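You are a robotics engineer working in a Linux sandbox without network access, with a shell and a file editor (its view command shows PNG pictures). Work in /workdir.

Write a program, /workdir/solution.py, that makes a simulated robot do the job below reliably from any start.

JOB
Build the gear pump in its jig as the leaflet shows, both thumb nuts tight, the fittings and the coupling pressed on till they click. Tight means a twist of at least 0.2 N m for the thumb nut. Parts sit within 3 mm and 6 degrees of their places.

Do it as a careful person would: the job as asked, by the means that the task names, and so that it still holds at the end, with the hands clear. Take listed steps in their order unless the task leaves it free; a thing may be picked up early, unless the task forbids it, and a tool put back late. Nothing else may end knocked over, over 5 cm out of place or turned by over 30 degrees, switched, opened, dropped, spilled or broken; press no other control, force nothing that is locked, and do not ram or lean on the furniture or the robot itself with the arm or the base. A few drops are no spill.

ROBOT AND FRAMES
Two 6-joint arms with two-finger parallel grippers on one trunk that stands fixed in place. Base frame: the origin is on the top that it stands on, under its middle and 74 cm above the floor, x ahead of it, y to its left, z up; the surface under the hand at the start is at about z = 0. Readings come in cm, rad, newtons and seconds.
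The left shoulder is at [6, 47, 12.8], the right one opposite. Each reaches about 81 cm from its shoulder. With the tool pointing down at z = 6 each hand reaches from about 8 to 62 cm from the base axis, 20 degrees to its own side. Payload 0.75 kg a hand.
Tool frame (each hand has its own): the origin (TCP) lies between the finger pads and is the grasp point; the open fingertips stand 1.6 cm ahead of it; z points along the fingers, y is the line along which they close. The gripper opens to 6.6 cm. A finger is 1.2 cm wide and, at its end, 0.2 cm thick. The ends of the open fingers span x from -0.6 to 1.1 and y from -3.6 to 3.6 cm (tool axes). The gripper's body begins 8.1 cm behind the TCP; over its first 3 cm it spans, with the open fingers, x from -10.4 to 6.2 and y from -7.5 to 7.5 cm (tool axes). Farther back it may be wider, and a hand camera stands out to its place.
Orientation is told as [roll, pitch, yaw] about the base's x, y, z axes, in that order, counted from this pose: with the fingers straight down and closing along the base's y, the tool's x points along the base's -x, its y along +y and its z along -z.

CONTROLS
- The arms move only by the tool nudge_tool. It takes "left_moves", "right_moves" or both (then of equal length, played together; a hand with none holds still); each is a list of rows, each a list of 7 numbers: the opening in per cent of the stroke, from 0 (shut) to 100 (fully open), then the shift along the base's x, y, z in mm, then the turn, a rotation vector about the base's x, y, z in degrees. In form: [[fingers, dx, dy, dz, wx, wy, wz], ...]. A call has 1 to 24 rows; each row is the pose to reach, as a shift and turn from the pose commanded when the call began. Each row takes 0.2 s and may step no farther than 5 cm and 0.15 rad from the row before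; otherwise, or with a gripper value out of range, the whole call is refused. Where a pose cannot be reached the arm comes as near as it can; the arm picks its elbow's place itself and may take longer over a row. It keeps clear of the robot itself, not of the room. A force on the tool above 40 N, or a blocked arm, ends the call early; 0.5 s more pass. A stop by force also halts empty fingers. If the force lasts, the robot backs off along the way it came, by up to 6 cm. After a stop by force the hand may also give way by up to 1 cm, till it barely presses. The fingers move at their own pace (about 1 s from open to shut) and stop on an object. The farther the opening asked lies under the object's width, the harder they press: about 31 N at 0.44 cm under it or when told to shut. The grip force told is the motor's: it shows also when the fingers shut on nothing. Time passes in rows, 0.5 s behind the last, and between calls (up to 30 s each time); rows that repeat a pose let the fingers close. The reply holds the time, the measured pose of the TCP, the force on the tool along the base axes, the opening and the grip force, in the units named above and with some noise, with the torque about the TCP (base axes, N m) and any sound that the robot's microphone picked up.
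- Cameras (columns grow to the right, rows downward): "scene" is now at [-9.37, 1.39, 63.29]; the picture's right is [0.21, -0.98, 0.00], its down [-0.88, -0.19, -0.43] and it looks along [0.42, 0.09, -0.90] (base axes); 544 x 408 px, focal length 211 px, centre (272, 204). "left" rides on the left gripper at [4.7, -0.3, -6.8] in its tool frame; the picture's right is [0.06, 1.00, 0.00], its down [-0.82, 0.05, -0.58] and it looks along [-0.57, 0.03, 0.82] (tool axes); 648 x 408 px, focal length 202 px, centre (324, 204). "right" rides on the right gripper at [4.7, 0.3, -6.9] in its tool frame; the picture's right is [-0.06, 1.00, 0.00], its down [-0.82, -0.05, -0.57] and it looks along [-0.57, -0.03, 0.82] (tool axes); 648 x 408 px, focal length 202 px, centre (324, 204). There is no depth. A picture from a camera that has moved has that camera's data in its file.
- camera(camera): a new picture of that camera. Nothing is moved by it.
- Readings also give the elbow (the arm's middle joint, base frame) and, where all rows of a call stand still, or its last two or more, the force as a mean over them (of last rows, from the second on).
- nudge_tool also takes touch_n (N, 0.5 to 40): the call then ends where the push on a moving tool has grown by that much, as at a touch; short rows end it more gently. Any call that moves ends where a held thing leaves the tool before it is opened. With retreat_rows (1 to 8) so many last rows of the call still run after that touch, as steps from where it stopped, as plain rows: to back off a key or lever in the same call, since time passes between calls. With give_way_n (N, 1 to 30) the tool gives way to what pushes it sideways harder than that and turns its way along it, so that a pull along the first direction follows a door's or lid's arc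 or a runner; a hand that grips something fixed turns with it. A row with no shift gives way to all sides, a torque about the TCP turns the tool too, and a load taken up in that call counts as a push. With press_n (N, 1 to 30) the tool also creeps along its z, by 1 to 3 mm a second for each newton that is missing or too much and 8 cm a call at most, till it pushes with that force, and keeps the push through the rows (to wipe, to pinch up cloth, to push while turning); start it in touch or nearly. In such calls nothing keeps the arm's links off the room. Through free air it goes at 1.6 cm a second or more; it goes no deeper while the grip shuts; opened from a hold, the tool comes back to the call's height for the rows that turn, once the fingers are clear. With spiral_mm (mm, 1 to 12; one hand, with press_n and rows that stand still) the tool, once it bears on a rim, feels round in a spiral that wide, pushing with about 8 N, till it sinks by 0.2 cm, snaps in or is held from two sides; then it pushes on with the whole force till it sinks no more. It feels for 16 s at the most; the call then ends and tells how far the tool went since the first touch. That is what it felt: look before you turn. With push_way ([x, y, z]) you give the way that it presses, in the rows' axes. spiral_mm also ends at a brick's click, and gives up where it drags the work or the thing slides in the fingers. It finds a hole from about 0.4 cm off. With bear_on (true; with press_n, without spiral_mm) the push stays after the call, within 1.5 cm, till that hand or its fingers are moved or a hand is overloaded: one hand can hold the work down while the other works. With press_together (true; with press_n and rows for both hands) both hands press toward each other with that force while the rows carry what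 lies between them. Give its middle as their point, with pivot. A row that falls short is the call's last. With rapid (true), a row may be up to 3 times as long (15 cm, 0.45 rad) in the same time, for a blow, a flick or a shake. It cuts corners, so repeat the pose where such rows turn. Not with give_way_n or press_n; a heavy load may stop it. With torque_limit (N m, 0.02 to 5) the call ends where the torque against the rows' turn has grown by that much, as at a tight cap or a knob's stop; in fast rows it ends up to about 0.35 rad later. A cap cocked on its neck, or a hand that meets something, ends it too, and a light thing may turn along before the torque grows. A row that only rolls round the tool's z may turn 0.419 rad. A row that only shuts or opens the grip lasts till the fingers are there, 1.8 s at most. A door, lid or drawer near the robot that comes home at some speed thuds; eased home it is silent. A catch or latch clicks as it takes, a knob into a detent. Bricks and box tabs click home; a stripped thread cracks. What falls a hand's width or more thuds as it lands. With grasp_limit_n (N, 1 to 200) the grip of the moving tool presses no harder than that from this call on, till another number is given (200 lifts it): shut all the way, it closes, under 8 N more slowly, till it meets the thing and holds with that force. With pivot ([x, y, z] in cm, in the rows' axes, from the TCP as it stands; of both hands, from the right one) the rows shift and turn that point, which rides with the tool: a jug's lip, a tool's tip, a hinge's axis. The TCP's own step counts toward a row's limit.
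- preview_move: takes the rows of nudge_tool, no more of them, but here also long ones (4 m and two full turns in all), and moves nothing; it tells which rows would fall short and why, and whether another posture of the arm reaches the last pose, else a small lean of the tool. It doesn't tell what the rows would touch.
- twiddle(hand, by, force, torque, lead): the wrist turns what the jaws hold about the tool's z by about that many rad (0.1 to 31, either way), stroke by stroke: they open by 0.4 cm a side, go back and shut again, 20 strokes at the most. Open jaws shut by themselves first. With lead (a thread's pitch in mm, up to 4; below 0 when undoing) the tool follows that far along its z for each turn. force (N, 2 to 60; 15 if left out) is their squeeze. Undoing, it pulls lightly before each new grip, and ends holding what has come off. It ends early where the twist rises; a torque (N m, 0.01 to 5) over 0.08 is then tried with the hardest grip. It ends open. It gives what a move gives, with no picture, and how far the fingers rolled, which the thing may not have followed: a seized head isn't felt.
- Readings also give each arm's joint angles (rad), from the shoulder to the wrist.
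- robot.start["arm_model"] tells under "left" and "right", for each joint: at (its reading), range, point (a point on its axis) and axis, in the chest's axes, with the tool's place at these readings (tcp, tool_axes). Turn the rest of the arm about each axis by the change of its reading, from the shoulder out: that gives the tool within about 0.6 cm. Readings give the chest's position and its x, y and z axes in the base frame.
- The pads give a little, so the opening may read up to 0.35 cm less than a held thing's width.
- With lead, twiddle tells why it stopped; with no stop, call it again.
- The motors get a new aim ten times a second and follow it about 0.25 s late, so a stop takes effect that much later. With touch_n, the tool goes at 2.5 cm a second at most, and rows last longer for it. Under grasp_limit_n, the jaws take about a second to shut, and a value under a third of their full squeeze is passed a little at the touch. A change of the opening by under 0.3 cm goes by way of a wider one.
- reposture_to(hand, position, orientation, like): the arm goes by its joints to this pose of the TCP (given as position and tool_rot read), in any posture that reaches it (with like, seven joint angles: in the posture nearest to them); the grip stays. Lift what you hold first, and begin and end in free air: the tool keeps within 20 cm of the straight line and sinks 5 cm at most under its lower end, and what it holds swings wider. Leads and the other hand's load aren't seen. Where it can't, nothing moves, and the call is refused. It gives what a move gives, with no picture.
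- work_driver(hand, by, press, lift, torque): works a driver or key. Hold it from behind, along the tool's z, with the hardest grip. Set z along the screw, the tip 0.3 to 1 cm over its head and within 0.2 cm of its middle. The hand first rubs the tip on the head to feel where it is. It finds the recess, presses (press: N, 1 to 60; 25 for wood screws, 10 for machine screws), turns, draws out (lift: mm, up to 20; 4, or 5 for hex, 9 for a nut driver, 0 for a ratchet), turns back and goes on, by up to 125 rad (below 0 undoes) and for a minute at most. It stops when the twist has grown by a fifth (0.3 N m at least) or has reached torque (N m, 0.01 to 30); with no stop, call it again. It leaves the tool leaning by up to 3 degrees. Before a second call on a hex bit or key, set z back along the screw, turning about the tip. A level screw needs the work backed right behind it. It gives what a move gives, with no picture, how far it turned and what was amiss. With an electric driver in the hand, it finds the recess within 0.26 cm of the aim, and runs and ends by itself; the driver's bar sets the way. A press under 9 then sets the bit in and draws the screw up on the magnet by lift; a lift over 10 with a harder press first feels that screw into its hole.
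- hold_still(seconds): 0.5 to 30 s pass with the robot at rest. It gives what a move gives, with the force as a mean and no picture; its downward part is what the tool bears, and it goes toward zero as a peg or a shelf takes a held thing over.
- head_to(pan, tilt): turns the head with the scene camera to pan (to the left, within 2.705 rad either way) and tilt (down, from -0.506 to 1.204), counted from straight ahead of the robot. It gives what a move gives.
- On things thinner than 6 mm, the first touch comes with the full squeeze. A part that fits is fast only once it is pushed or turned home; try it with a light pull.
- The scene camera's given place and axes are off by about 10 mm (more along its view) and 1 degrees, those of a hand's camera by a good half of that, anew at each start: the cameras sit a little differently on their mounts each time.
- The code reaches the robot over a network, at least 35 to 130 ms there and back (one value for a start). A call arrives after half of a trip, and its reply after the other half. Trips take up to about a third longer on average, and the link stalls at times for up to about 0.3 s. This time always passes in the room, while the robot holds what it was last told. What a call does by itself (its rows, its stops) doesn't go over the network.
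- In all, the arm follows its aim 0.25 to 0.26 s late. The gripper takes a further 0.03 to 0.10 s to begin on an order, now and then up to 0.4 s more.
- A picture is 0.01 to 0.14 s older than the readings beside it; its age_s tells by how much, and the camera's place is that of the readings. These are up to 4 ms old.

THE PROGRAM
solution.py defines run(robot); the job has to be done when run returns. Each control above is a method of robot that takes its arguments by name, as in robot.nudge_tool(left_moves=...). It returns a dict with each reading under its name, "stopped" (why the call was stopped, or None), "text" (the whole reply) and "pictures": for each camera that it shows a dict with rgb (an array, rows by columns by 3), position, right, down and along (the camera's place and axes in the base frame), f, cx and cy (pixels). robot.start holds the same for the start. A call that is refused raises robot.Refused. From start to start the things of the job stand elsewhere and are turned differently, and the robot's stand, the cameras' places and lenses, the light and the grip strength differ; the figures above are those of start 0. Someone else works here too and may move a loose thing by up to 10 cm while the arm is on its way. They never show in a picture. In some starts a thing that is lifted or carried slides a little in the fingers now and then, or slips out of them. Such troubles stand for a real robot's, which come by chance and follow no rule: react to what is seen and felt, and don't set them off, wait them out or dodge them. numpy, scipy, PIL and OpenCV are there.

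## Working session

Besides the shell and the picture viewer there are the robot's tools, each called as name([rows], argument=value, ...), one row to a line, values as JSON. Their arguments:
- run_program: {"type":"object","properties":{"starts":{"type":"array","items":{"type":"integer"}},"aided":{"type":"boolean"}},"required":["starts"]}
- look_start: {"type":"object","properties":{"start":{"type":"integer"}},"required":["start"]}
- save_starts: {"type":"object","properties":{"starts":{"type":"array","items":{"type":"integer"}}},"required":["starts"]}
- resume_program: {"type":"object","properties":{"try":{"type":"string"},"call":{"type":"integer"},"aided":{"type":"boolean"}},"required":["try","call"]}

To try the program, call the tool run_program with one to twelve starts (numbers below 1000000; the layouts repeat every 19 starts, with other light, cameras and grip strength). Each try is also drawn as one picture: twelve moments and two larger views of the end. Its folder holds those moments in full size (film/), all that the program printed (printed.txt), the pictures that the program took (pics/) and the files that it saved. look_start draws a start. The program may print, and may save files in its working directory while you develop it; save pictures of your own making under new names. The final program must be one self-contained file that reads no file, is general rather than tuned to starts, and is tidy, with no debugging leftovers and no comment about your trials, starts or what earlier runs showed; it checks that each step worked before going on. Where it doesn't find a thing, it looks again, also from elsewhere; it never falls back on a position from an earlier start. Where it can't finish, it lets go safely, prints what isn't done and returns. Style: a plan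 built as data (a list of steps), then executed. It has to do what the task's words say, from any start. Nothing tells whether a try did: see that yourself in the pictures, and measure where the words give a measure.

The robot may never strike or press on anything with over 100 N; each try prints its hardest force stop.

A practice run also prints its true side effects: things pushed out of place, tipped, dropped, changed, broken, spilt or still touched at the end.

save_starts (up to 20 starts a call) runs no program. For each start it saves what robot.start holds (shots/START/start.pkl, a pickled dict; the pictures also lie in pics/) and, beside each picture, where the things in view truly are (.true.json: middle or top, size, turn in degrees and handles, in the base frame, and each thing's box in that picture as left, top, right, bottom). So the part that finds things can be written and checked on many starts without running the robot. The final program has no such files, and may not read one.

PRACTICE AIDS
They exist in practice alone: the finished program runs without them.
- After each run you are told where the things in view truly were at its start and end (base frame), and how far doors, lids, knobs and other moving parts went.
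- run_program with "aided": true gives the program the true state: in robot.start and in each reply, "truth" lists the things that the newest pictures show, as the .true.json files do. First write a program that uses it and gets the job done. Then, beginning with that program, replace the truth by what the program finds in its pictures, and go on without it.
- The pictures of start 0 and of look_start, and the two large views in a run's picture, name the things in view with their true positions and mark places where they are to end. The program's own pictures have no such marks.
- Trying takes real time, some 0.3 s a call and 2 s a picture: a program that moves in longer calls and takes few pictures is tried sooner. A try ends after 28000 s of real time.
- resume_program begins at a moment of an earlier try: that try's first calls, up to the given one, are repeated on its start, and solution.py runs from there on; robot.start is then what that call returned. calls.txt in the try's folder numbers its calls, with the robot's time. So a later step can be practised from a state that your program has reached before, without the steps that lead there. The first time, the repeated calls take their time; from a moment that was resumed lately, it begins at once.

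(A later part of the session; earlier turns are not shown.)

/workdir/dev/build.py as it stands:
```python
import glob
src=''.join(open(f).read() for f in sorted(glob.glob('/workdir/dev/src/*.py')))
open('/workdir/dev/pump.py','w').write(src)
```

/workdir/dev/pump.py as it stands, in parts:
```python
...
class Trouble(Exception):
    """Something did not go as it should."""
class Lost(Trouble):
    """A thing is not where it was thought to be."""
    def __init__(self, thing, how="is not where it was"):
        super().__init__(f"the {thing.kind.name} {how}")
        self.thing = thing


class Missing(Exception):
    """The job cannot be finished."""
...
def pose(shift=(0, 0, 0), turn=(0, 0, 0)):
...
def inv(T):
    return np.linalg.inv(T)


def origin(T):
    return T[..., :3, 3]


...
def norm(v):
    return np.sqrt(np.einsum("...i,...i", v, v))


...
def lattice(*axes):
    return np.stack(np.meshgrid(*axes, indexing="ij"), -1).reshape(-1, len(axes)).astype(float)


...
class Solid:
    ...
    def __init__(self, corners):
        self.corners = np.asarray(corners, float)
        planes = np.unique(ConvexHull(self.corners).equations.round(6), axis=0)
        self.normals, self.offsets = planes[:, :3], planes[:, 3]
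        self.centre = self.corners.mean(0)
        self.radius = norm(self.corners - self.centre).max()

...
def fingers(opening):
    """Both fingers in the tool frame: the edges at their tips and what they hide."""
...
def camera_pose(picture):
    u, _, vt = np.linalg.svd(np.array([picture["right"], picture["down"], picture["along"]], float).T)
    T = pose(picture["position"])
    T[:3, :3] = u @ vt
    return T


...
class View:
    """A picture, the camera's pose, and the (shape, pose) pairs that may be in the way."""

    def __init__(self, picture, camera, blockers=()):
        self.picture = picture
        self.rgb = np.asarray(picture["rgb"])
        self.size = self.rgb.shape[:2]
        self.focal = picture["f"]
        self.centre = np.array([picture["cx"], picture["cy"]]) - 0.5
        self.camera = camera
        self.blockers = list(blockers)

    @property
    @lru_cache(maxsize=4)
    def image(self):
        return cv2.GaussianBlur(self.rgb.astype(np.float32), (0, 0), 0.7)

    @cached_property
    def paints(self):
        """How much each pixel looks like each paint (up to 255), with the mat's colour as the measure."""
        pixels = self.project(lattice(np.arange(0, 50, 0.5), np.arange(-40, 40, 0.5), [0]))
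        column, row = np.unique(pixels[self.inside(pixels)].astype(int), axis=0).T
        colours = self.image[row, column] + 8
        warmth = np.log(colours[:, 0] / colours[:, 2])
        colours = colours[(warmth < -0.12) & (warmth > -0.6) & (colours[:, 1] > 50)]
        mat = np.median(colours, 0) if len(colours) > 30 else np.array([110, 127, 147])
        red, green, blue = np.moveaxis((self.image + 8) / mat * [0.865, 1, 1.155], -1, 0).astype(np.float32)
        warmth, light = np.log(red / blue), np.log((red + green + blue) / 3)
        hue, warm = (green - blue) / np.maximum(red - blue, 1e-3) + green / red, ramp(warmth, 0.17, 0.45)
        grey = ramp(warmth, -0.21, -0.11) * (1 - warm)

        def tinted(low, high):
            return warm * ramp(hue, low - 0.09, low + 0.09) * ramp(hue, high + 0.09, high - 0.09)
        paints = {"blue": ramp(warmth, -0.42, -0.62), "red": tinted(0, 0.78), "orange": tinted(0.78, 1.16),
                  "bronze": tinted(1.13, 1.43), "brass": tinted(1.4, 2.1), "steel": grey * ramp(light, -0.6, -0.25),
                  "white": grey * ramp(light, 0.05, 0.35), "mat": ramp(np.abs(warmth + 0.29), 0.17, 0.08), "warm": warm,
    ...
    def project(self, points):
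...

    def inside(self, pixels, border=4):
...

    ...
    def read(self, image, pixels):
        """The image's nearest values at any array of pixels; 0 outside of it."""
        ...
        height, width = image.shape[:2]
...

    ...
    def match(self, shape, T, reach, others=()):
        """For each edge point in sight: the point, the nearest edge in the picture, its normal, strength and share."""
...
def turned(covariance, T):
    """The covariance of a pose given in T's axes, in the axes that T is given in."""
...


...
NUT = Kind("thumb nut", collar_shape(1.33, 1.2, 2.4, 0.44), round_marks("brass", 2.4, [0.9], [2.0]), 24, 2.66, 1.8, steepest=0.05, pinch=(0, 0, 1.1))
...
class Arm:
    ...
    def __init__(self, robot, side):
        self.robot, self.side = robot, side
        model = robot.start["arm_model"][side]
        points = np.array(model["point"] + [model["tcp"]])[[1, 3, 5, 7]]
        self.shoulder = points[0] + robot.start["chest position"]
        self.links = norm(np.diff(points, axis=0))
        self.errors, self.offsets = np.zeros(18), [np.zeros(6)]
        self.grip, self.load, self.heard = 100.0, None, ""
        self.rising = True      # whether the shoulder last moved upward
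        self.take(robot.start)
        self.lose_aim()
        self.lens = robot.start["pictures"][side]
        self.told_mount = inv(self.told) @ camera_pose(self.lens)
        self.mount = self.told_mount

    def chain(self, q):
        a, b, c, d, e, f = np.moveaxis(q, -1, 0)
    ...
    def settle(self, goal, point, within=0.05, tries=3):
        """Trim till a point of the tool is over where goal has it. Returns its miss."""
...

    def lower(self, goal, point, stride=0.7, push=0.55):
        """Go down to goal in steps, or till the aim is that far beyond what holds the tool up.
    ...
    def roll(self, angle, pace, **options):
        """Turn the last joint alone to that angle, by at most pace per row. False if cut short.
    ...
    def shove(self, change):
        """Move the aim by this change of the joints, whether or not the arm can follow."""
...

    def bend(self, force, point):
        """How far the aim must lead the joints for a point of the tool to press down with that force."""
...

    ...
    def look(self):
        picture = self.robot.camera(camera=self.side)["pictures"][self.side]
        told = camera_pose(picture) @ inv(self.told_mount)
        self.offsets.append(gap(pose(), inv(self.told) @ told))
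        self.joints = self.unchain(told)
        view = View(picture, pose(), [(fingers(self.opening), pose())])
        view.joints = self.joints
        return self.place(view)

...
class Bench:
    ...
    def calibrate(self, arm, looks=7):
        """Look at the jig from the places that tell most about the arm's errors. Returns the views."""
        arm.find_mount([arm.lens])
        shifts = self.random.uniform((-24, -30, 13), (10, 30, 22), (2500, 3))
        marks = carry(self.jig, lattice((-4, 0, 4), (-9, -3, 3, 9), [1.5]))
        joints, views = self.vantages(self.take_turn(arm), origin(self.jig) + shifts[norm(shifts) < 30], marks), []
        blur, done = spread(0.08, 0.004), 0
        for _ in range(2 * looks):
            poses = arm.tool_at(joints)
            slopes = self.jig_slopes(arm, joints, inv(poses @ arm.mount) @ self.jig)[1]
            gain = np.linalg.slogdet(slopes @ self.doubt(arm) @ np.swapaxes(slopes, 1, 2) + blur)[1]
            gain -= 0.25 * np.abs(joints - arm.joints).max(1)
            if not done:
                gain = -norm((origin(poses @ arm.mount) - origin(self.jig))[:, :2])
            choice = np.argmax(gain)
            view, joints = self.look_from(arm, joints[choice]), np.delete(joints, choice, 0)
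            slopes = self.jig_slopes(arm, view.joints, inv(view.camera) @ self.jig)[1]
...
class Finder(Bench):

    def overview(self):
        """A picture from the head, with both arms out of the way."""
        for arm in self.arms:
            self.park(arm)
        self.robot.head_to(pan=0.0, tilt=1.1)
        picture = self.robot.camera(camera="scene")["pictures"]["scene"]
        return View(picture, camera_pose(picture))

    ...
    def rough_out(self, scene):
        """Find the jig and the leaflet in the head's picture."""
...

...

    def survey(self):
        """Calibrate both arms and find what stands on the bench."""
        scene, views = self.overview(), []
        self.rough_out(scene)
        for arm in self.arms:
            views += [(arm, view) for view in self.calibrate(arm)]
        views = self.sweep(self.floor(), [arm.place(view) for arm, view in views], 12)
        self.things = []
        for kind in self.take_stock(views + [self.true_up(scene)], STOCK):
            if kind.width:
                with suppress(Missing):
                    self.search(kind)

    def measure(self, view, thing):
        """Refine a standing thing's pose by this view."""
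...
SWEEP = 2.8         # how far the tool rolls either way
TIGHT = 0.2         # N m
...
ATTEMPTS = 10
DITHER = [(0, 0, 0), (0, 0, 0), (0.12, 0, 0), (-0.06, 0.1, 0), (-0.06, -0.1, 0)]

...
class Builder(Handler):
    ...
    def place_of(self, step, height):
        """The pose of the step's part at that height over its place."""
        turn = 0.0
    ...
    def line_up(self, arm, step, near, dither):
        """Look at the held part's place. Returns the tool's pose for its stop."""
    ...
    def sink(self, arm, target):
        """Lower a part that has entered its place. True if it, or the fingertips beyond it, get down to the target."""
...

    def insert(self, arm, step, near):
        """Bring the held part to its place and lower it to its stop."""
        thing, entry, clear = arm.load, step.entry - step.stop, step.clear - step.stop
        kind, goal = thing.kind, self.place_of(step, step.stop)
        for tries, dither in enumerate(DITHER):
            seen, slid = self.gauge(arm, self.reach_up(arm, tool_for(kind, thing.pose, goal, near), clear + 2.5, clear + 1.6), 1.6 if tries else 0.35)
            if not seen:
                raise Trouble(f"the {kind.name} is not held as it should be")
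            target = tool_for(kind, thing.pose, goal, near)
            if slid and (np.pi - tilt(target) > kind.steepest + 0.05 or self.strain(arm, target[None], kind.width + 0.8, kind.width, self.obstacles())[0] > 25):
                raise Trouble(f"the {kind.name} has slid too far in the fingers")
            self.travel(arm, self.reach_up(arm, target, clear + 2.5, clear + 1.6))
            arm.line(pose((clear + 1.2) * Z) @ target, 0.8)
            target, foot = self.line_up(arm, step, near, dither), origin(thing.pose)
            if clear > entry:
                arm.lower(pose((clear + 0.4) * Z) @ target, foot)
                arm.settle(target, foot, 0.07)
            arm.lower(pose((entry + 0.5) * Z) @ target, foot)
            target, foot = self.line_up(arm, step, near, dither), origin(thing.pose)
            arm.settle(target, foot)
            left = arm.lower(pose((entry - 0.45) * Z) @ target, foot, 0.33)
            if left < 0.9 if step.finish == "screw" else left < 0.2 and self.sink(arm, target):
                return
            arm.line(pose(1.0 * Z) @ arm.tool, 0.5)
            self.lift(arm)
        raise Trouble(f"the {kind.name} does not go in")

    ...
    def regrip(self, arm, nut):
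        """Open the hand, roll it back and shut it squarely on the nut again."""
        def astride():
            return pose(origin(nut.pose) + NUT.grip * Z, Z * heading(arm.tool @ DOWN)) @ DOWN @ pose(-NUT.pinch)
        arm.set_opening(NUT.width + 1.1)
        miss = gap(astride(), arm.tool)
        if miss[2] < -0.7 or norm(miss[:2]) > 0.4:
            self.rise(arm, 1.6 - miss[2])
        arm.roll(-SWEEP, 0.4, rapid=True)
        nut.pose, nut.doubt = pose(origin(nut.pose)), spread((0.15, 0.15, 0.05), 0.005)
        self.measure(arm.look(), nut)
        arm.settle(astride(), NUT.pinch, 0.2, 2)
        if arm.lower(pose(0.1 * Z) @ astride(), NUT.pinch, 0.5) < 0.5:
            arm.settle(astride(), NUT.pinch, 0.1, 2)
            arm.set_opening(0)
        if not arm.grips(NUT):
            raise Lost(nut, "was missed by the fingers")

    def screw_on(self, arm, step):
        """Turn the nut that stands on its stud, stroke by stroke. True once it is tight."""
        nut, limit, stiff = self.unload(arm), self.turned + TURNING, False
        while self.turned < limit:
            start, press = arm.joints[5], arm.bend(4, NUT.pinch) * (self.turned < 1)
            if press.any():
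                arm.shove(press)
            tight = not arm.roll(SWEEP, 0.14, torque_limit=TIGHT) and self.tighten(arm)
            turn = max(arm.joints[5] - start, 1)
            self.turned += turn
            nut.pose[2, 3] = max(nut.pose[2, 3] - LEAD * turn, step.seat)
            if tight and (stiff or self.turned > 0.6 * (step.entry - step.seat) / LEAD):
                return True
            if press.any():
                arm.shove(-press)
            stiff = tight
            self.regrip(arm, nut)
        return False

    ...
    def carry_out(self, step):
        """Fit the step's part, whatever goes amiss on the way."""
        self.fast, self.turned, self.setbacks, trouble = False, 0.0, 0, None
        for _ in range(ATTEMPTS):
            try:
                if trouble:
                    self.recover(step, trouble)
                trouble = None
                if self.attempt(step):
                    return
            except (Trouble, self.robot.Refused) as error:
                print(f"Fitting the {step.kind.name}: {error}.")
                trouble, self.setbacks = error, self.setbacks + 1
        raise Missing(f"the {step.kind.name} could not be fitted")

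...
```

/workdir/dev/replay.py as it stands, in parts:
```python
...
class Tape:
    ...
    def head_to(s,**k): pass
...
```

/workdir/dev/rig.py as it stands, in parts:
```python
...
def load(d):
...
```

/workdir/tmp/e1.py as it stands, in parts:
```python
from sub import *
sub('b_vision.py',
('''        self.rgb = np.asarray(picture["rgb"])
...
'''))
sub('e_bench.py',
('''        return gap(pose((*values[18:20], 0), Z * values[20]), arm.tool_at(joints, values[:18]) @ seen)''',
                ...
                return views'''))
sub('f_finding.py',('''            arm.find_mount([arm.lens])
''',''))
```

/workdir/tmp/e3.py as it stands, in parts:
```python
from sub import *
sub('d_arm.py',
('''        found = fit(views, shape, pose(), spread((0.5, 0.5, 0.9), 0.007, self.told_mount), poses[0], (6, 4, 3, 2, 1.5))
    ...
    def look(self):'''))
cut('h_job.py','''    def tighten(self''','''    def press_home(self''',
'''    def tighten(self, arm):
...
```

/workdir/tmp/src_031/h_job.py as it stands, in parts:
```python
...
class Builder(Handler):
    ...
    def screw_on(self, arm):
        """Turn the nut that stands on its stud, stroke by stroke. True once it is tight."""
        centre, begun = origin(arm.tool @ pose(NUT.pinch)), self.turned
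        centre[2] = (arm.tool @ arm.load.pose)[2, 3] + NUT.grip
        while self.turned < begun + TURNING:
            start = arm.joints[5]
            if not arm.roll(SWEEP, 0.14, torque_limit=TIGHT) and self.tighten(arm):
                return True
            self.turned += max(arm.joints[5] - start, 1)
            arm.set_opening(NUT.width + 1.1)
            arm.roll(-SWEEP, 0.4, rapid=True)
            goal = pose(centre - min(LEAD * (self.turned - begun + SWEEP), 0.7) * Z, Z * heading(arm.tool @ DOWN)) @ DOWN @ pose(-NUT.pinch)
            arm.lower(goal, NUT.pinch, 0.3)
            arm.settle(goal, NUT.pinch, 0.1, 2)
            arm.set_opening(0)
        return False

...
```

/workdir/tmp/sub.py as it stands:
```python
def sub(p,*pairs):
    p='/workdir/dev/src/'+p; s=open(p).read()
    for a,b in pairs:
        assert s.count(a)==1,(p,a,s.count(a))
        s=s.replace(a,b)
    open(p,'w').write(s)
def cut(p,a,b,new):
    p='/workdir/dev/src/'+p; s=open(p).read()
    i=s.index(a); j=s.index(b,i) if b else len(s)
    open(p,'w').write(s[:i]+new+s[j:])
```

```bash
cd /workdir && cat > tmp/n5.py <<'EOF'
import sys,glob,re,os; sys.path.insert(0,'/workdir/dev')
import rig, numpy as np
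for d in sorted(glob.glob('/workdir/runs/03[056]_start*')):
    if not os.path.exists(d+'/dbg.txt'): continue
    L=rig.load(d); lines=open(d+'/dbg.txt').read().split('\n'); nut=False
    for k,l in enumerate(lines):
        if l.startswith('=='): nut='thumb nut' in l or (nut and 'recover' in l)
        m=re.match(r'  c(\d+) lower \[(.*?)\] z (\S+) F (.*) w',l)
        if nut and m and 'settle' in lines[k-1] and 'fit jig' in lines[k-2]:
            c=int(m[1]); i=next((i for i in range(c,min(c+6,len(L))) if 'torque_limit' in L[i][1]),None)
            if i is None: print(os.path.basename(d),c,'no roll',m[2]); continue
            side=[k for k in L[i][1] if k.endswith('moves')][0].split('_')[0]
            j=i
            while 'torque_limit' in L[j+1][1]: j+=1
            P=lambda i:np.array(L[i][2][side+'_position'])*10
            miss=np.array(m[2].split(),float)
            q=lambda i:L[i][2][side+'_joint angles'][-1]
            print(os.path.basename(d),c,'miss',miss[:3],'%.1f'%np.hypot(*miss[:2]),'z',m[3],'pre',np.round(miss[:3]+P(i-1)-P(c),1),'post',np.round(miss[:3]+P(j)-P(c),1),'%.1f'%np.hypot(*(miss[:3]+P(j)-P(c))[:2]),'turn %.1f'%(q(j)-q(i-1)),'TROUBLE' if any('TROUBLE' in x for x in lines[k:k+5]) else '')
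EOF
./py tmp/n5.py
```

```text
Traceback (most recent call last):
  File "/workdir/tmp/n5.py", line 5, in <module>
    L=rig.load(d); lines=open(d+'/dbg.txt').read().split('\n'); nut=False
  File "/workdir/dev/rig.py", line 21, in load
    L=[]; f=open(d+'/log.pk','rb')
            ~~~~^^^^^^^^^^^^^^^^^^
FileNotFoundError: [Errno 2] No such file or directory: '/workdir/runs/030_start69/log.pk'
```

```bash
cd /workdir && sed -i "s#if not os.path.exists(d+'/dbg.txt'): continue#if not os.path.exists(d+'/log.pk'): continue#" tmp/n5.py && ./py tmp/n5.py; df -h /workdir | tail -1; du -sh runs shots
```

```text
035_start88 249 miss [0.5 0.2 4.8] 0.5 z 6.70 pre [0.5 0.2 4.8] post [0.2 0.  8.1] 0.2 turn 2.8 
035_start88 356 miss [-0.1 -0.1  5. ] 0.1 z 6.74 pre [-0.1 -0.1  5. ] post [0.1 0.7 4.4] 0.7 turn 2.9 
035_start89 239 miss [-0.1  0.1  4.9] 0.1 z 6.72 pre [-0.1  0.1  4.9] post [-0.   0.1  4.2] 0.1 turn -2.8 
036_start85 535 miss [-0.4  0.4  4.4] 0.6 z 6.72 pre [-0.7  0.1  4.5] post [-0.5  1.5  5.6] 1.6 turn 3.0 
036_start85 644 miss [ 0.6  1.3 -2.3] 1.4 z 6.03 pre [ 0.6  1.3 -4. ] post [-0.1  0.1 -4.9] 0.1 turn 2.9 
036_start88 613 miss [ 0.4  0.9 -1.1] 1.0 z 6.11 pre [ 0.5  0.7 -4.1] post [ 0.2  0.2 -5. ] 0.3 turn 3.0 TROUBLE
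036_start88 1034 miss [0.7 1.  5. ] 1.2 z 6.75 pre [0.8 1.  5. ] post [ 0.6 -0.3  3.9] 0.7 turn 2.9 
036_start89 706 miss [ 0.6 -0.3  5.3] 0.7 z 6.77 pre [ 0.6 -0.3  5.2] post [ 0.6 -0.4  4.3] 0.7 turn -2.9 
036_start89 827 miss [-0.4 -0.1  4.9] 0.4 z 6.73 pre [-0.4 -0.1  4.8] post [-0.6  0.6  3.7] 0.8 turn 2.9 
036_start90 451 miss [ 0.4 -0.3  4.6] 0.5 z 6.65 pre [ 0.4 -0.2  4.6] post [0.2 1.4 4. ] 1.4 turn 2.8 
036_start90 582 miss [ 0.1 -0.1  5.2] 0.1 z 6.77 pre [ 0.1 -0.1  5.1] post [-0.4 -1.9  4.4] 1.9 turn 2.7 
036_start91 562 miss [-0.  -0.3  4.4] 0.3 z 6.69 pre [-0.2 -0.3  4.4] post [-1.4 -1.8  6.7] 2.3 turn 3.9 
036_start91 684 miss [ 0.1 -0.3  4.7] 0.3 z 6.69 pre [ 0.1 -0.3  4.6] post [ 0.  -0.4  3.9] 0.4 turn 2.7 
036_start92 539 miss [0.9 1.8 5.4] 2.0 z 6.70 pre [1.2 2.3 5.4] post [5.  1.3 5.6] 5.2 turn 2.7 TROUBLE
036_start92 661 miss [1.6 3.8 6.1] 4.1 z 6.76 pre [2.3 4.8 6. ] post [4.6 3.3 6. ] 5.7 turn 2.5 TROUBLE
036_start92 789 miss [ 0.  -1.5  3.1] 1.5 z 6.54 pre [ 0.  -1.4  3.1] post [-0.6 -1.   1.3] 1.2 turn -3.5 
036_start92 929 miss [-0.3 -0.1  4.9] 0.3 z 6.73 pre [-0.3 -0.1  4.9] post [-0.2  3.   3.8] 3.0 turn 2.9 
036_start93 505 miss [0.8 0.5 0.2] 0.9 z 6.23 pre [ 0.5  0.4 -1. ] post [ 0.9  1.2 -1.5] 1.5 turn 2.5 TROUBLE
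036_start93 661 miss [0.3 1.1 5.6] 1.1 z 6.79 pre [0.3 1.  5.6] post [-0.1  0.5  4.3] 0.5 turn 2.6 
036_start94 575 miss [0.1 1.3 5.6] 1.3 z 6.77 pre [0.1 1.3 5.5] post [ 1.1 -1.5  5.5] 1.9 turn 4.2 
036_start94 684 miss [1.  1.4 3.6] 1.7 z 6.64 pre [1.  1.5 3.6] post [0.2 0.5 3. ] 0.5 turn 2.7 
036_start95 611 miss [0.1 0.7 4.4] 0.7 z 6.67 pre [0.1 0.6 4.3] post [-1.1  2.3  2.6] 2.5 turn -2.8 
036_start95 696 miss [0.2 0.7 4.6] 0.7 z 6.71 pre [0.2 0.7 4.6] post [-0.   0.   3.7] 0.0 turn 2.7 
/dev/vda        252G  7.8G   74G  10% /
5.6G	runs
380M	shots
```

```bash
cd /workdir && rm -rf tmp/src_036 && cp -r dev/src tmp/src_036 && cat > tmp/e.py <<'EOF'
from sub import *
sub('b_vision.py',
('''    def __init__(self, picture, camera, blockers=()):
        self.picture = picture
''','''    def __init__(self, picture, camera, blockers=(), usual_mat=None):
        self.picture, self.usual_mat = picture, usual_mat
'''),
('''    @cached_property
    def paints(self):
        """How much each pixel looks like each paint (up to 255), with the mat's colour as the measure."""
        pixels = self.project(lattice(np.arange(0, 50, 0.5), np.arange(-40, 40, 0.5), [0]))
        column, row = np.unique(pixels[self.inside(pixels)].astype(int), axis=0).T
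        colours = self.image[row, column] + 8
        warmth = np.log(colours[:, 0] / colours[:, 2])
        colours = colours[(warmth < -0.12) & (warmth > -0.6) & (colours[:, 1] > 50)]
        mat = np.median(colours, 0) if len(colours) > 30 else np.array([110, 127, 147])
        red, green, blue = np.moveaxis((self.image + 8) / mat * [0.865, 1, 1.155], -1, 0).astype(np.float32)
''','''    def mat(self):
        """The colour of the mat: of what is tinted as it usually is for this camera, or else as most of the bench is."""
        pixels = self.project(lattice(np.arange(0, 50, 0.5), np.arange(-40, 40, 0.5), [0]))
        column, row = np.unique(pixels[self.inside(pixels)].astype(int), axis=0).T
        colours = self.image[row, column] + 8
        colours = colours[colours[:, 1] > 50]
        usual = np.median(colours, 0) if self.usual_mat is None else self.usual_mat
        tints = np.log(colours / usual)
        colours = colours[np.abs(tints[:, 0] - tints[:, 2]) < 0.14]
        return np.median(colours, 0) if len(colours) > 30 else usual

    @cached_property
    def paints(self):
        """How much each pixel looks like each paint (up to 255), with the mat's colour as the measure."""
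        red, green, blue = np.moveaxis((self.image + 8) / self.mat() * [0.865, 1, 1.155], -1, 0).astype(np.float32)
'''))
sub('d_arm.py',
('''        self.mount = self.told_mount

''','''        self.mount, self.mat = self.told_mount, View(self.lens, camera_pose(self.lens)).mat()

'''),
("view = View(picture, pose(), [(fingers(self.opening), pose())])","view = View(picture, pose(), [(fingers(self.opening), pose())], self.mat)"))
sub('e_bench.py',
('''        for _ in range(2 * looks):
            poses''','''        for _ in range(min(2 * looks, len(joints))):
            poses'''))
sub('f_finding.py',
('''    def overview(self):''','''    def overview(self, pan=0.0):'''),
("self.robot.head_to(pan=0.0, tilt=1.1)","self.robot.head_to(pan=pan, tilt=1.1)"),
('''    def survey(self):
        """Calibrate both arms and find what stands on the bench."""
        scene, views = self.overview(), []
        self.rough_out(scene)
''','''    def survey(self):
        """Get to know the bench; if that goes amiss, begin anew with the head turned."""
        for pan in (0.0, 0.2, -0.2, 0.1):
            try:
                return self.explore(self.overview(pan))
            except (Trouble, self.robot.Refused) as error:
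                print(f"Looking over the bench: {error}.")
        raise Missing("the bench could not be made out")

    def explore(self, scene):
        """Calibrate both arms and find what stands on the bench."""
        self.things, self.sightings, views = [], [], []
        self.rough_out(scene)
'''))
sub('h_job.py',
('''            target, foot = self.line_up(arm, step, near, dither), origin(thing.pose)
            arm.settle(target, foot)
            left = arm.lower(pose((entry - 0.45) * Z) @ target, foot, 0.33)
            if left < 0.9 if step.finish == "screw" else left < 0.2 and self.sink(arm, target):
                return
''','''            target, foot = self.line_up(arm, step, near, dither), origin(thing.pose)
            arm.settle(target, foot)
            left = arm.lower(pose((entry - 0.45) * Z) @ target, foot, 0.33)
            if left < 0.9 and self.start_thread(arm, target) if screw else left < 0.2 and self.sink(arm, target):
                return
'''),
('''        kind, goal = thing.kind, self.place_of(step, step.stop)
        for tries, dither in enumerate(DITHER):
''','''        kind, goal, screw = thing.kind, self.place_of(step, step.stop), step.finish == "screw"
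        for tries, dither in enumerate(DITHER * (not screw)):
'''),
("DITHER = [(0, 0, 0), (0, 0, 0), (0.12, 0, 0), (-0.06, 0.1, 0), (-0.06, -0.1, 0)]","DITHER = np.array([(0, 0, 0), (0, 0, 0), (0.12, 0, 0), (-0.06, 0.1, 0), (-0.06, -0.1, 0)])"),
('''    def insert(self, arm, step, near):''','''    def start_thread(self, arm, target):
        """Give a nut that rests squarely on its stud a first stroke under a light push. If it strays, it is turned back."""
        nut, start = arm.load, arm.joints[5]

        def stray():
            return norm(origin((arm.tool - target) @ nut.pose)[:2])
        if stray() > 0.15:
            return False
        press = arm.bend(4, NUT.pinch)
        arm.shove(press)
        arm.roll(SWEEP, 0.14, torque_limit=TIGHT)
        caught = stray() < 0.38
        if caught:
            nut.pose = inv(arm.tool) @ target @ nut.pose
        else:
            arm.roll(max(start - 0.3, -SWEEP), 0.14, torque_limit=TIGHT)
        arm.shove(-press)
        return caught

    def insert(self, arm, step, near):'''),
('''        if arm.lower(pose(0.1 * Z) @ astride(), NUT.pinch, 0.5) < 0.5:''','''        if arm.lower(pose(0.1 * Z) @ astride(), NUT.pinch, 0.5, 1.3) < 0.5:'''),
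('''            raise Lost(nut, "was missed by the fingers")

    def screw_on''','''            raise Trouble("the fingers did not get back onto the thumb nut")

    def screw_on'''),
('''            start, press = arm.joints[5], arm.bend(4, NUT.pinch) * (self.turned < 1)
            if press.any():
                arm.shove(press)
''','''            start = arm.joints[5]
'''),
('''            if press.any():
                arm.shove(-press)
''',''),
("except (Trouble, self.robot.Refused) as error:\n                print(f\"Fitting","except (Trouble, ValueError, self.robot.Refused) as error:\n                print(f\"Fitting"),
)
EOF
cd tmp && ../py e.py && cd .. && ./py dev/build.py && sed -n 1,60p dev/src/a_geometry.py && grep -n "class Trouble" -A16 dev/pump.py
```

```text
"""Build the gear pump in its jig.

Lengths are in cm and angles in rad; a pose is a 4x4 matrix. The job is the list PLAN at the
end of this file. Both arms are first calibrated by looking at their own fingers and at the jig;
each part is then found, picked, measured in the hand, fitted and checked with the hand camera.
"""
from contextlib import suppress
from dataclasses import dataclass, replace
from functools import cached_property, lru_cache

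import cv2
import numpy as np
from scipy.spatial import ConvexHull
from scipy.spatial.transform import Rotation

X, Y, Z = np.eye(3)
DOWN = np.diag([-1.0, 1.0, -1.0, 1.0])


class Trouble(Exception):
    """Something did not go as it should."""


class Lost(Trouble):
    """A thing is not where it was thought to be."""

    def __init__(self, thing, how="is not where it was"):
        super().__init__(f"the {thing.kind.name} {how}")
        self.thing = thing


class Missing(Exception):
    """The job cannot be finished."""


# ---------------------------------------------------------------- poses

def pose(shift=(0, 0, 0), turn=(0, 0, 0)):
    shift, turn = np.broadcast_arrays(np.asarray(shift, float), np.asarray(turn, float))
    T = np.zeros(shift.shape[:-1] + (4, 4))
    T[..., :3, :3] = Rotation.from_rotvec(np.array(turn.reshape(-1, 3))).as_matrix().reshape(turn.shape + (3,))
    T[..., :3, 3] = shift
    T[..., 3, 3] = 1
    return T


def about(axis, angle):
    return pose(turn=np.multiply.outer(angle, axis))


def along(axis, length):
    return pose(np.multiply.outer(length, axis))


def inv(T):
    return np.linalg.inv(T)


def origin(T):
    return T[..., :3, 3]
20:class Trouble(Exception):
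21-    """Something did not go as it should."""
22-
23-
24-class Lost(Trouble):
25-    """A thing is not where it was thought to be."""
26-
27-    def __init__(self, thing, how="is not where it was"):
28-        super().__init__(f"the {thing.kind.name} {how}")
29-        self.thing = thing
30-
31-
32-class Missing(Exception):
33-    """The job cannot be finished."""
34-
35-
36-# ---------------------------------------------------------------- poses
```

```bash
cd /workdir && cat > tmp/e.py <<'EOF'
from sub import *
sub('h_job.py',("arm.roll(max(start - 0.3, -SWEEP), 0.14, torque_limit=TIGHT)","arm.roll(max(start - 0.3, -SWEEP), 0.14)"))
EOF
cd tmp && ../py e.py && cd .. && ./py dev/build.py && ./py tmp/l1.py 2>&1 | cut -c1-170 | head -8; grep -B22 -A12 "not seen in its seat" runs/036_start89/dbg.txt | cut -c1-200
```

```text
031_start80 jig [38.5 -7.5] 0 true [36.5, -6.0] leaflet [63.0 -8.7] -0 true [] [57.5 -9.0]0:0.98/0.50 [41.5 55.0]92:0.84/0.38 [58.0 20.0]-4:0.44/0.57 [39.0 -31.0]76:0.35/
031_start81 jig [25.5 -7.5] 0 true [26.5, -6.0] leaflet [50.6 -11.0] -1 true ([54.8, -8.4], 0.0) [44.0 -10.0]0:1.11/0.50 [41.0 52.5]88:0.95/0.33 [65.0 34.0]0:1.00/0.13 [3
031_start82 jig [36.0 -6.5] 0 true [36.5, -6.0] leaflet [61.0 -8.2] -3 true [] [54.5 -8.0]-4:1.34/0.49 [40.5 54.0]88:0.98/0.19 [39.0 17.5]-32:0.43/0.39 [38.0 -31.5]-124:0
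031_start83 jig [26.5 -6.5] 0 true [26.5, -6.0] leaflet [51.6 -7.0] 2 true ([54.5, -5.9], 3.0) [45.0 -8.0]4:1.14/0.50 [41.5 54.5]88:0.81/0.37 [67.5 34.5]0:0.91/0.26 [37.5
031_start84 jig [36.5 -5.5] 0 true [36.5, -6.0] leaflet [60.5 -8.0] 10 true ([62.7, -8.5], 6.0) [53.0 -8.5]8:1.17/0.51 [39.0 55.0]92:0.81/0.34 [41.0 25.5]-4:0.38/0.34 [57
031_start85 jig [36.5 -6.0] 0 true [36.5, -6.0] leaflet [60.8 -5.2] 1 true [] [54.0 -5.0]0:1.17/0.53 [39.0 25.5]-104:0.44/0.35 [56.0 -33.5]8:0.39/0.55
031_start86 jig [26.0 -6.5] 0 true [26.5, -6.0] leaflet [51.5 -7.4] 4 true ([55.4, -6.8], 3.0) [44.5 -8.0]4:1.14/0.49 [39.5 53.5]88:0.86/0.34 [32.5 19.5]8:0.41/0.48 [64.5
031_start87 jig [35.5 -6.5] 0 true [36.5, -6.0] leaflet [62.0 -13.9] 2 true [] [55.5 -13.5]0:1.36/0.68 [41.0 53.0]88:0.98/0.37 [43.5 13.0]8:0.44/0.49 [36.0 -35.5]-140:0.4
  c64 stands drive gear [19.8 12.4 0.1] merit 1.09 err [-0.6 0.4 0.6] tilt 0/0
  c64 stands idler axle [17.9 4.7 -0.1] merit 1.23 err [-0.0 -0.2 -0.5] tilt 0/0
== c64 0 idler axle t 129 cpu 41 14:43
  hold idler axle [17.9 4.7 -0.1] -> [26.4 2.5 1.8] left 0.0 leans 0 0 yaws 105 105
  #20 c67 measure idler axle [-0.1 0.5 -0.5 0.0 -0.0 -0.1] n78 merit 1.30 err [-0.2 0.3 -1.0] tilt 0/0
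  hold idler axle [17.9 4.8 -0.1] -> [26.4 2.5 1.8] left 0.0 leans 0 0 yaws 105 105
  #21 c70 measure idler axle [0.3 0.0 -0.2 -0.0 -0.0 -0.0] n78 merit 1.24 err [0.1 0.4 -1.2] tilt 0/0
  c71 settle [-0.2 0.4 -6.7 -0.2 0.3 0.3]
  c72 lower [-0.4 0.2 0.3 -0.0 -0.4 -0.1] z 2.61 F [0.8 -4.0 4.8] w 2.81
  c73 shut -> 0.87 22.1N
  #22 c80 GAUGE idler axle firm [-0.1 0.1 0.2 -0.0 -0.7 0.0] merits 0.54 0.54 0.54 before err [0.2 -0.5 -1.2] tilt 0/0 after err [0.2 -0.3 -1.4] tilt 1/0
  #23 c83 fit jig [-0.0 0.6 -0.3 -0.1 0.2 -0.1] sup 0.97 n187
  c84 lower [-0.6 0.5 -1.3 0.7 -0.1 -0.1] z 3.35 F [-1.5 4.9 0.6] w 0.87
  #24 c85 fit jig [-0.1 0.6 -0.4 -0.1 0.2 -0.0] sup 0.95 n178
  c88 settle [-1.2 -0.3 -13.0 -1.0 0.5 0.1]
  c96 lower [1.0 -1.6 -0.9 0.5 -0.7 -0.1] z 2.42 F [-1.1 4.1 14.5] w 0.88
  c98 lower [-0.5 1.3 -0.6 0.5 0.2 0.0] z 1.54 F [-1.5 1.4 16.0] w 0.88
  #25 c101 fit jig [0.1 0.4 -0.3 -0.1 0.3 -0.0] sup 0.94 n194
  #26 c101 check idler axle [-1.3 4.1 -1.6 -2.2 -0.6 0.0] n53 merit 0.72 err [2.9 -7.9 0.1] tilt 2/90
  #27 c101 check idler axle [-0.9 3.9 -1.6 -2.0 -0.5 -0.0] n51 merit 0.72 err [3.3 -8.6 -2.1] tilt 1/90
  accept False 0.50 -0.14
  TRUTH idler axle [-0.4 -0.2] z [2.9, 4.1] yaw -161.0 tilt 90
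TROUBLE c101 the idler axle is not seen in its seat
== c101 recover t 200 cpu 43 14:44
  #30 c110 INSPECT idler axle at [26.3 3.0 3.5] -> [26.6 1.9 3.6] merit 0.87 sup 0.69 n220 err [0.1 -1.2 0.8] tilt 90/90 cpu 52
  c125 stands thumb nut [33.2 3.3 -0.2] merit 1.50 err [0.1 0.5 -2.1] tilt 0/0
  c125 stands drive gear [19.8 12.4 -0.0] merit 1.12 err [-0.9 0.5 -0.2] tilt 0/0
  c125 stands idler axle [46.5 -48.6 -0.1] merit 0.11 err [205.5 -523.9 -17.2] tilt 0/90
  #33 c131 INSPECT idler axle at [26.4 4.0 0.0] -> [26.7 1.9 3.5] merit 0.85 sup 0.64 n215 err [0.3 -1.3 0.5] tilt 90/90 cpu 74
  #36 c139 INSPECT idler axle at [26.4 -3.0 0.0] -> [29.2 -0.6 3.1] merit 0.52 sup 0.24 n205 err [17.7 -56.0 -1.0] tilt 80/90 cpu 92
  #39 c146 INSPECT idler axle at [26.4 11.0 0.0] -> [23.8 7.4 3.2] merit 0.49 sup 0.15 n214 err [-6.2 38.0 7.6] tilt 56/90 cpu 109
  #40 c184 fit jig [2.6 5.1 4.7 0.4 -0.6 0.0] sup 0.95 n376
  c184 stands leaflet [46.1 12.7 -0.0] merit 1.51 true ?
  c184 stands housing [26.9 41.2 -0.0] merit 1.48 err [0.3 0.7 -0.5] tilt 0/0
  c184 stands shaft block [18.2 25.4 -0.1] merit 1.53 err [-0.3 0.2 -0.6] tilt 0/0
```

```bash
cd /workdir && awk '/== c.* 9 bush/,/== c.* 10 thumb/' runs/036_start88/dbg.txt | cut -c1-220 | head -60
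```

```text
== c459 9 bush t 724 cpu 94 14:55
  hold bush [36.6 7.9 -0.0] -> [37.0 -4.1 4.7] left 8.9 leans 8 7 yaws 105 -30
  #110 c463 measure bush [-0.4 0.7 -1.1 -0.0 -0.0 -0.0] n74 merit 1.36 err [-0.3 0.8 -1.4] tilt 0/0
  hold bush [36.5 8.0 -0.1] -> [37.0 -4.1 4.7] left 8.9 leans 8 7 yaws 90 -30
  #111 c466 measure bush [0.0 -0.4 0.6 -0.0 0.0 -0.0] n94 merit 1.29 err [-0.3 0.4 -0.8] tilt 0/0
  c467 settle [-0.4 -0.2 -6.6 -0.1 -0.3 0.1]
  c468 lower [0.2 -0.4 0.3 -0.4 0.1 0.2] z 1.45 F [2.5 -3.8 3.4] w 3.97
  c469 shut -> 2.06 24.7N
  #112 c476 GAUGE bush firm [-0.2 0.1 -0.1 -0.0 2.5 0.0] merits 0.57 0.58 0.58 before err [0.3 0.3 -1.2] tilt 0/1 after err [-0.2 0.5 -1.1] tilt 2/1
  #113 c479 fit jig [0.2 -0.1 -0.4 0.4 0.8 -0.1] sup 0.75 n345
  c479 lower [-6.2 9.9 -8.7 0.8 -0.2 -0.6] z 7.60 F [-0.7 0.7 -2.0] w 2.06
  c482 settle [2.7 -3.5 -26.2 2.3 1.5 0.2]
  c487 lower [2.3 0.1 14.7 -3.5 -2.1 0.2] z 7.65 F [-17.4 29.0 -5.4] w 2.07
  #114 c488 fit jig [-0.1 -0.7 0.8 1.0 0.7 0.1] sup 0.87 n290
  c491 settle [2.9 -11.1 -20.5 4.9 1.2 0.5]
  c497 lower [-0.4 4.2 16.4 -6.6 -1.0 -1.3] z 7.00 F [-11.6 23.1 -0.5] w 2.04
  #115 c505 GAUGE bush SLID [-5.2 0.0 -4.8 -0.1 -19.4 -1.6] merits 0.65 0.86 0.82 before err [3.6 -2.1 -3.2] tilt 2/37 after err [1.7 -1.1 0.6] tilt 21/37
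TROUBLE c505 the bush has slid too far in the fingers
== c505 recover t 783 cpu 97 14:58
  #116 c512 GAUGE bush firm [-0.7 -0.1 0.7 0.1 -0.4 0.1] merits 0.87 0.91 0.91 before err [1.5 -1.1 0.1] tilt 21/37 after err [1.0 -0.8 -0.6] tilt 22/37
  #117 c518 GAUGE bush firm [-0.6 0.0 1.2 0.0 -0.2 0.2] merits 0.89 0.90 0.90 before err [-0.3 2.5 1.0] tilt 0/15 after err [-0.3 2.5 -0.3] tilt 0/15
  c520 settle [1.0 0.1 -10.9 0.2 0.1 0.1]
  c525 lower [0.8 -0.8 6.4 0.2 -1.0 -0.4] z 0.04 F [-2.2 13.9 3.3] w 2.04
  hold bush [18.0 0.0 0.0] -> [37.0 -4.1 4.7] right 3.1 leans 0 0 yaws -113 -135
  #118 c530 measure bush [-3.2 -7.8 -1.9 0.6 -0.3 -0.0] n67 merit 1.50 err [-0.8 -1.0 -1.9] tilt 1/0
TROUBLE c530 the bush is not where it was
== c530 recover t 822 cpu 100 14:58
  #121 c537 INSPECT bush at [18.0 0.0 1.0] -> [17.7 -0.7 -0.1] merit 1.30 sup 0.87 n314 err [-0.5 -0.6 -0.6] tilt 0/0 cpu 111
  hold bush [17.7 -0.7 -0.1] -> [37.0 -4.1 4.7] right 3.1 leans 0 0 yaws -51 -75
  #122 c540 measure bush [-0.1 -0.4 -0.3 0.1 0.0 -0.0] n75 merit 1.41 err [-0.6 -1.0 -0.8] tilt 0/0
  hold bush [17.7 -0.8 -0.1] -> [37.0 -4.1 4.7] right 3.1 leans 0 0 yaws -51 -75
  #123 c543 measure bush [-0.1 0.1 0.5 0.0 0.2 0.0] n103 merit 1.09 err [-0.6 -0.9 -0.4] tilt 0/0
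  c545 settle [-0.4 -0.8 -6.4 -0.1 0.0 0.2]
  c546 lower [-0.9 -1.0 -0.9 -0.5 0.5 0.3] z 1.38 F [-0.7 -3.7 0.9] w 3.95
  c547 shut -> 2.06 25.1N
  #124 c554 GAUGE bush firm [-0.1 -0.1 0.4 -0.2 1.5 0.0] merits 0.54 0.54 0.53 before err [-0.1 0.4 -0.1] tilt 0/1 after err [-0.1 0.7 -0.6] tilt 2/1
  #125 c557 fit jig [-0.6 -0.9 -0.6 0.2 0.5 0.2] sup 0.87 n280
  c562 lower [-0.6 -0.5 -1.1 -0.1 -0.7 -0.1] z 8.33 F [11.0 14.5 1.7] w 2.06
  c563 settle [0.6 0.4 -37.0 0.1 0.7 0.1]
  c566 lower [-0.1 -0.2 -0.7 -0.5 -0.6 -0.2] z 6.08 F [2.7 2.1 3.3] w 2.06
  #126 c567 fit jig [-0.3 -0.2 -0.8 -0.1 0.5 0.2] sup 0.88 n225
  c569 settle [-0.3 -0.1 -11.6 0.1 0.8 -0.2]
  c572 lower [0.2 0.7 0.2 -0.1 -0.7 0.1] z 5.19 F [0.5 -0.5 4.6] w 2.06
  c580 lower [0.5 0.8 1.0 0.1 -0.3 -0.1] z 4.57 F [-1.2 -3.0 9.5] w 2.06
  #127 c583 fit jig [-0.3 0.1 -0.7 0.1 1.2 -0.0] sup 0.88 n238
  #128 c583 check bush [-0.5 0.0 0.9 0.3 -0.5 -0.0] n56 merit 1.21 err [-0.7 -0.8 0.2] tilt 1/0
  #129 c583 check bush [-0.3 -1.0 1.0 0.6 0.1 0.0] n55 merit 1.21 err [-0.6 -0.6 -0.3] tilt 1/0
  accept True 0.00 0.00
  TRUTH flanged bush [0.1 1.6] z [4.7, 6.7] yaw -32.0 tilt 0
== c583 10 thumb nut t 907 cpu 113 15:02
```

```bash
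cd /workdir && ./py tmp/n4.py 036_start89 82-99 | cut -c1-200; ./py tmp/n4.py 036_start88 477-497 | cut -c1-200
```

```text
036_start89 left [26.6   1.75  8.13]
   82      3 g  0 [ -3.4   0.2 -15.3] pos [0. 0. 0.] F [1.2, -4.4, 4.6] T 0.02 w 0.87 q [1.155, 0.543, 1.274, -0.03, 1.326, -0.122]  
   83 cam [([33.3, 3.2, 1.2], 0), ([28.9, -28.6, 1.2], 0)]
   84      4 g  0 [ 0.2 -0.5 -6.8] pos [-0.3  0.2 -7.9] F [-1.5, 4.9, 0.6] T -0.01 w 0.87 q [1.155, 0.557, 1.278, -0.028, 1.316, -0.117]  
   85 cam [([33.3, 3.2, 1.2], 0), ([28.9, -28.6, 1.2], 0)]
   86      2 g  0 [ 0.6 -0.8  0. ] pos [ -0.5   0.1 -10.2] F [-0.9, 3.0, 1.3] T 0.0 w 0.87 q [1.155, 0.562, 1.278, -0.028, 1.314, -0.117]  
   87      2 g  0 [ 0.6 -0.6  0. ] pos [ -0.5   0.  -10.3] F [-1.3, 4.6, 1.2] T 0.07 w 0.87 q [1.155, 0.562, 1.278, -0.028, 1.314, -0.117]  
   88      2 g  0 [ 0.6 -0.5  0. ] pos [  1.1  -0.3 -10.8] F [-1.7, 7.3, 0.1] T 0.01 w 0.87 q [1.155, 0.564, 1.276, -0.035, 1.314, -0.115]  
   89      2 g  0 [-1.2 -0.2 -3.3] pos [  1.1  -2.  -10.9] F [0.3, -0.8, 3.3] T 0.0 w 0.87 q [1.157, 0.564, 1.276, -0.037, 1.306, -0.113]  
   90      2 g  0 [ 0.1 -0.2 -3. ] pos [  1.4  -3.  -12.4] F [2.0, -3.4, 8.6] T -0.01 w 0.87 q [1.157, 0.565, 1.278, -0.037, 1.297, -0.113]  
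   91      2 g  0 [-1.2  2.7 -3. ] pos [  1.1  -2.6 -12.7] F [6.7, -12.8, 14.1] T 0.02 w 0.87 q [1.157, 0.564, 1.285, -0.037, 1.292, -0.112]  
   92      2 g  0 [ 0.1 -0.1 -3. ] pos [  1.   -2.5 -12.8] F [5.3, -10.2, 16.0] T -0.02 w 0.87 q [1.157, 0.562, 1.286, -0.037, 1.288, -0.112]  
   93      2 g  0 [ 0.  -0.1 -3. ] pos [  1.   -2.5 -12.8] F [0.6, -1.6, 12.8] T -0.03 w 0.87 q [1.157, 0.562, 1.286, -0.037, 1.288, -0.112]  
   94      2 g  0 [ 0.  -0.1 -3. ] pos [  1.2  -2.7 -13.2] F [1.8, -4.8, 17.4] T 0.02 w 0.87 q [1.157, 0.562, 1.288, -0.037, 1.286, -0.112]  
   95      2 g  0 [ 0.  -0.1 -3. ] pos [  1.1  -2.9 -14.2] F [-1.5, 2.8, 16.0] T 0.04 w 0.87 q [1.157, 0.564, 1.288, -0.037, 1.285, -0.112]  
   96      2 g  0 [-1.1  2.5 -2.7] pos [  0.8  -1.8 -17.1] F [-1.1, 4.1, 14.5] T -0.03 w 0.88 q [1.157, 0.567, 1.292, -0.035, 1.285, -0.113]  
   97      4 g  0 [ 0.1 -0.1 -7. ] pos [  0.4  -1.1 -23.8] F [1.9, -3.3, 17.5] T 0.0 w 0.88 q [1.157, 0.578, 1.297, -0.035, 1.276, -0.113]  
   98      2 g  0 [ 0.4 -0.9 -1.4] pos [  0.4  -0.9 -25.9] F [-1.5, 1.4, 16.0] T -0.02 w 0.88 q [1.157, 0.581, 1.299, -0.035, 1.274, -0.113]  
   99      2 g 27 [0. 0. 0.] pos [  0.3  -1.  -26.1] F [2.4, -4.7, 1.8] T 0.0 w 1.8 q [1.157, 0.581, 1.299, -0.035, 1.272, -0.113]  
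036_start88 left [35.8  -3.   12.97]
   477      3 g  0 [ 3.4 -0.2 -2.3] pos [0. 0. 0.] F [2.0, -2.9, 2.8] T 0.06 w 2.06 q [1.031, 0.958, 0.353, 0.005, 1.768, -2.625]  
   478      3 g  0 [  0.5  -0.4 -12.8] pos [ -0.3   0.4 -26. ] F [-0.7, 0.7, -2.0] T -0.02 w 2.06 q [1.031, 0.949, 0.459, 0.005, 1.698, -2.632]  
   479 cam [([47.7, -25.4, 1.2], 0), ([42.9, -15.6, 1.2], 0)]
   480      2 g  0 [ 2.3 -3.8 -3.2] pos [  1.1  -2.1 -29.9] F [3.6, -7.4, 2.5] T 0.01 w 2.06 q [1.031, 0.916, 0.534, 0.005, 1.628, -2.616]  
   481      2 g  0 [ 2.1 -1.4 -3.2] pos [  1.9  -3.4 -29.9] F [8.8, -15.0, 10.5] T 0.03 w 2.06 q [1.03, 0.894, 0.581, 0.012, 1.585, -2.632]  
   482      2 g  0 [ 1.4 -0.8 -3.7] pos [  2.6  -3.9 -29.7] F [2.1, -3.7, 7.8] T 0.01 w 2.06 q [1.028, 0.878, 0.609, 0.014, 1.56, -2.623]  
   483      4 g  0 [ 0.5 -0.8 -8.3] pos [  3.8  -4.5 -29.4] F [4.5, -10.1, 15.0] T -0.03 w 2.06 q [1.026, 0.862, 0.639, 0.014, 1.529, -2.623]  
   484      2 g  0 [ 0.1 -0.1 -3. ] pos [  4.5  -4.9 -29.5] F [4.2, -7.5, 16.1] T 0.01 w 2.06 q [1.026, 0.86, 0.644, 0.014, 1.522, -2.623]  
   485      2 g  0 [ 0.1 -0.1 -3. ] pos [  4.6  -5.  -29.4] F [-16.2, 24.2, 2.6] T 0.01 w 2.06 q [1.026, 0.86, 0.644, 0.014, 1.522, -2.621]  
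   486      2 g  0 [ 0.1 -0.1 -3. ] pos [  4.7  -5.1 -29.4] F [-2.8, 4.3, 12.7] T -0.05 w 2.06 q [1.026, 0.86, 0.644, 0.014, 1.52, -2.621]  
   487      2 g  0 [ 3.8 -4.  19.2] pos [  7.3  -6.8 -26.3] F [-17.4, 29.0, -5.4] T -0.08 w 2.07 q [1.023, 0.883, 0.59, 0.014, 1.552, -2.621]  
   488 cam [([47.7, -25.4, 1.2], 0), ([42.9, -15.6, 1.2], 0)]
   489      2 g  0 [-2.5 -1.3 -5.2] pos [  9.8  -8.4 -24.2] F [3.5, -1.9, 9.7] T -0.01 w 2.07 q [1.019, 0.885, 0.581, 0.023, 1.545, -2.635]  
   490      2 g  0 [-11.4  16.3  -5.3] pos [  1.8   4.4 -33.3] F [12.8, -19.4, 10.6] T 0.04 w 2.04 q [1.018, 0.824, 0.723, 0.028, 1.501, -2.637]  
   491      2 g  0 [-1.9 -2.4 -7.8] pos [  2.    3.4 -34. ] F [11.8, -13.8, 12.6] T 0.03 w 2.04 q [1.016, 0.794, 0.784, 0.035, 1.442, -2.637]  
   492      2 g  0 [-1.9 -1.5 -6.9] pos [  2.3   3.3 -34.3] F [9.2, -8.7, 15.7] T 0.03 w 2.04 q [1.011, 0.77, 0.833, 0.045, 1.395, -2.646]  
   493      2 g  0 [-0.1  0.2 -3. ] pos [  2.6   3.1 -34.3] F [8.8, -7.8, 18.4] T 0.03 w 2.04 q [1.011, 0.764, 0.843, 0.047, 1.384, -2.646]  
   494      2 g  0 [-0.1  0.2 -3. ] pos [  2.3   3.2 -34.3] F [-3.0, 10.8, 9.2] T 0.08 w 2.04 q [1.011, 0.763, 0.846, 0.049, 1.381, -2.648]  
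   495      2 g  0 [-0.1  0.2 -3. ] pos [  2.4   3.2 -34.3] F [4.3, 0.3, 17.0] T 0.04 w 2.04 q [1.009, 0.764, 0.843, 0.051, 1.384, -2.649]  
   496      2 g  0 [-0.1  0.2 -3. ] pos [  2.6   3.2 -34.4] F [-3.8, 11.3, 14.3] T 0.08 w 2.04 q [1.009, 0.759, 0.853, 0.051, 1.374, -2.651]  
   497      2 g  0 [ 8.7 -9.1 22.1] pos [  4.8  -2.6 -32.6] F [-11.6, 23.1, -0.5] T 0.02 w 2.04 q [1.009, 0.806, 0.759, 0.058, 1.431, -2.66]  
```

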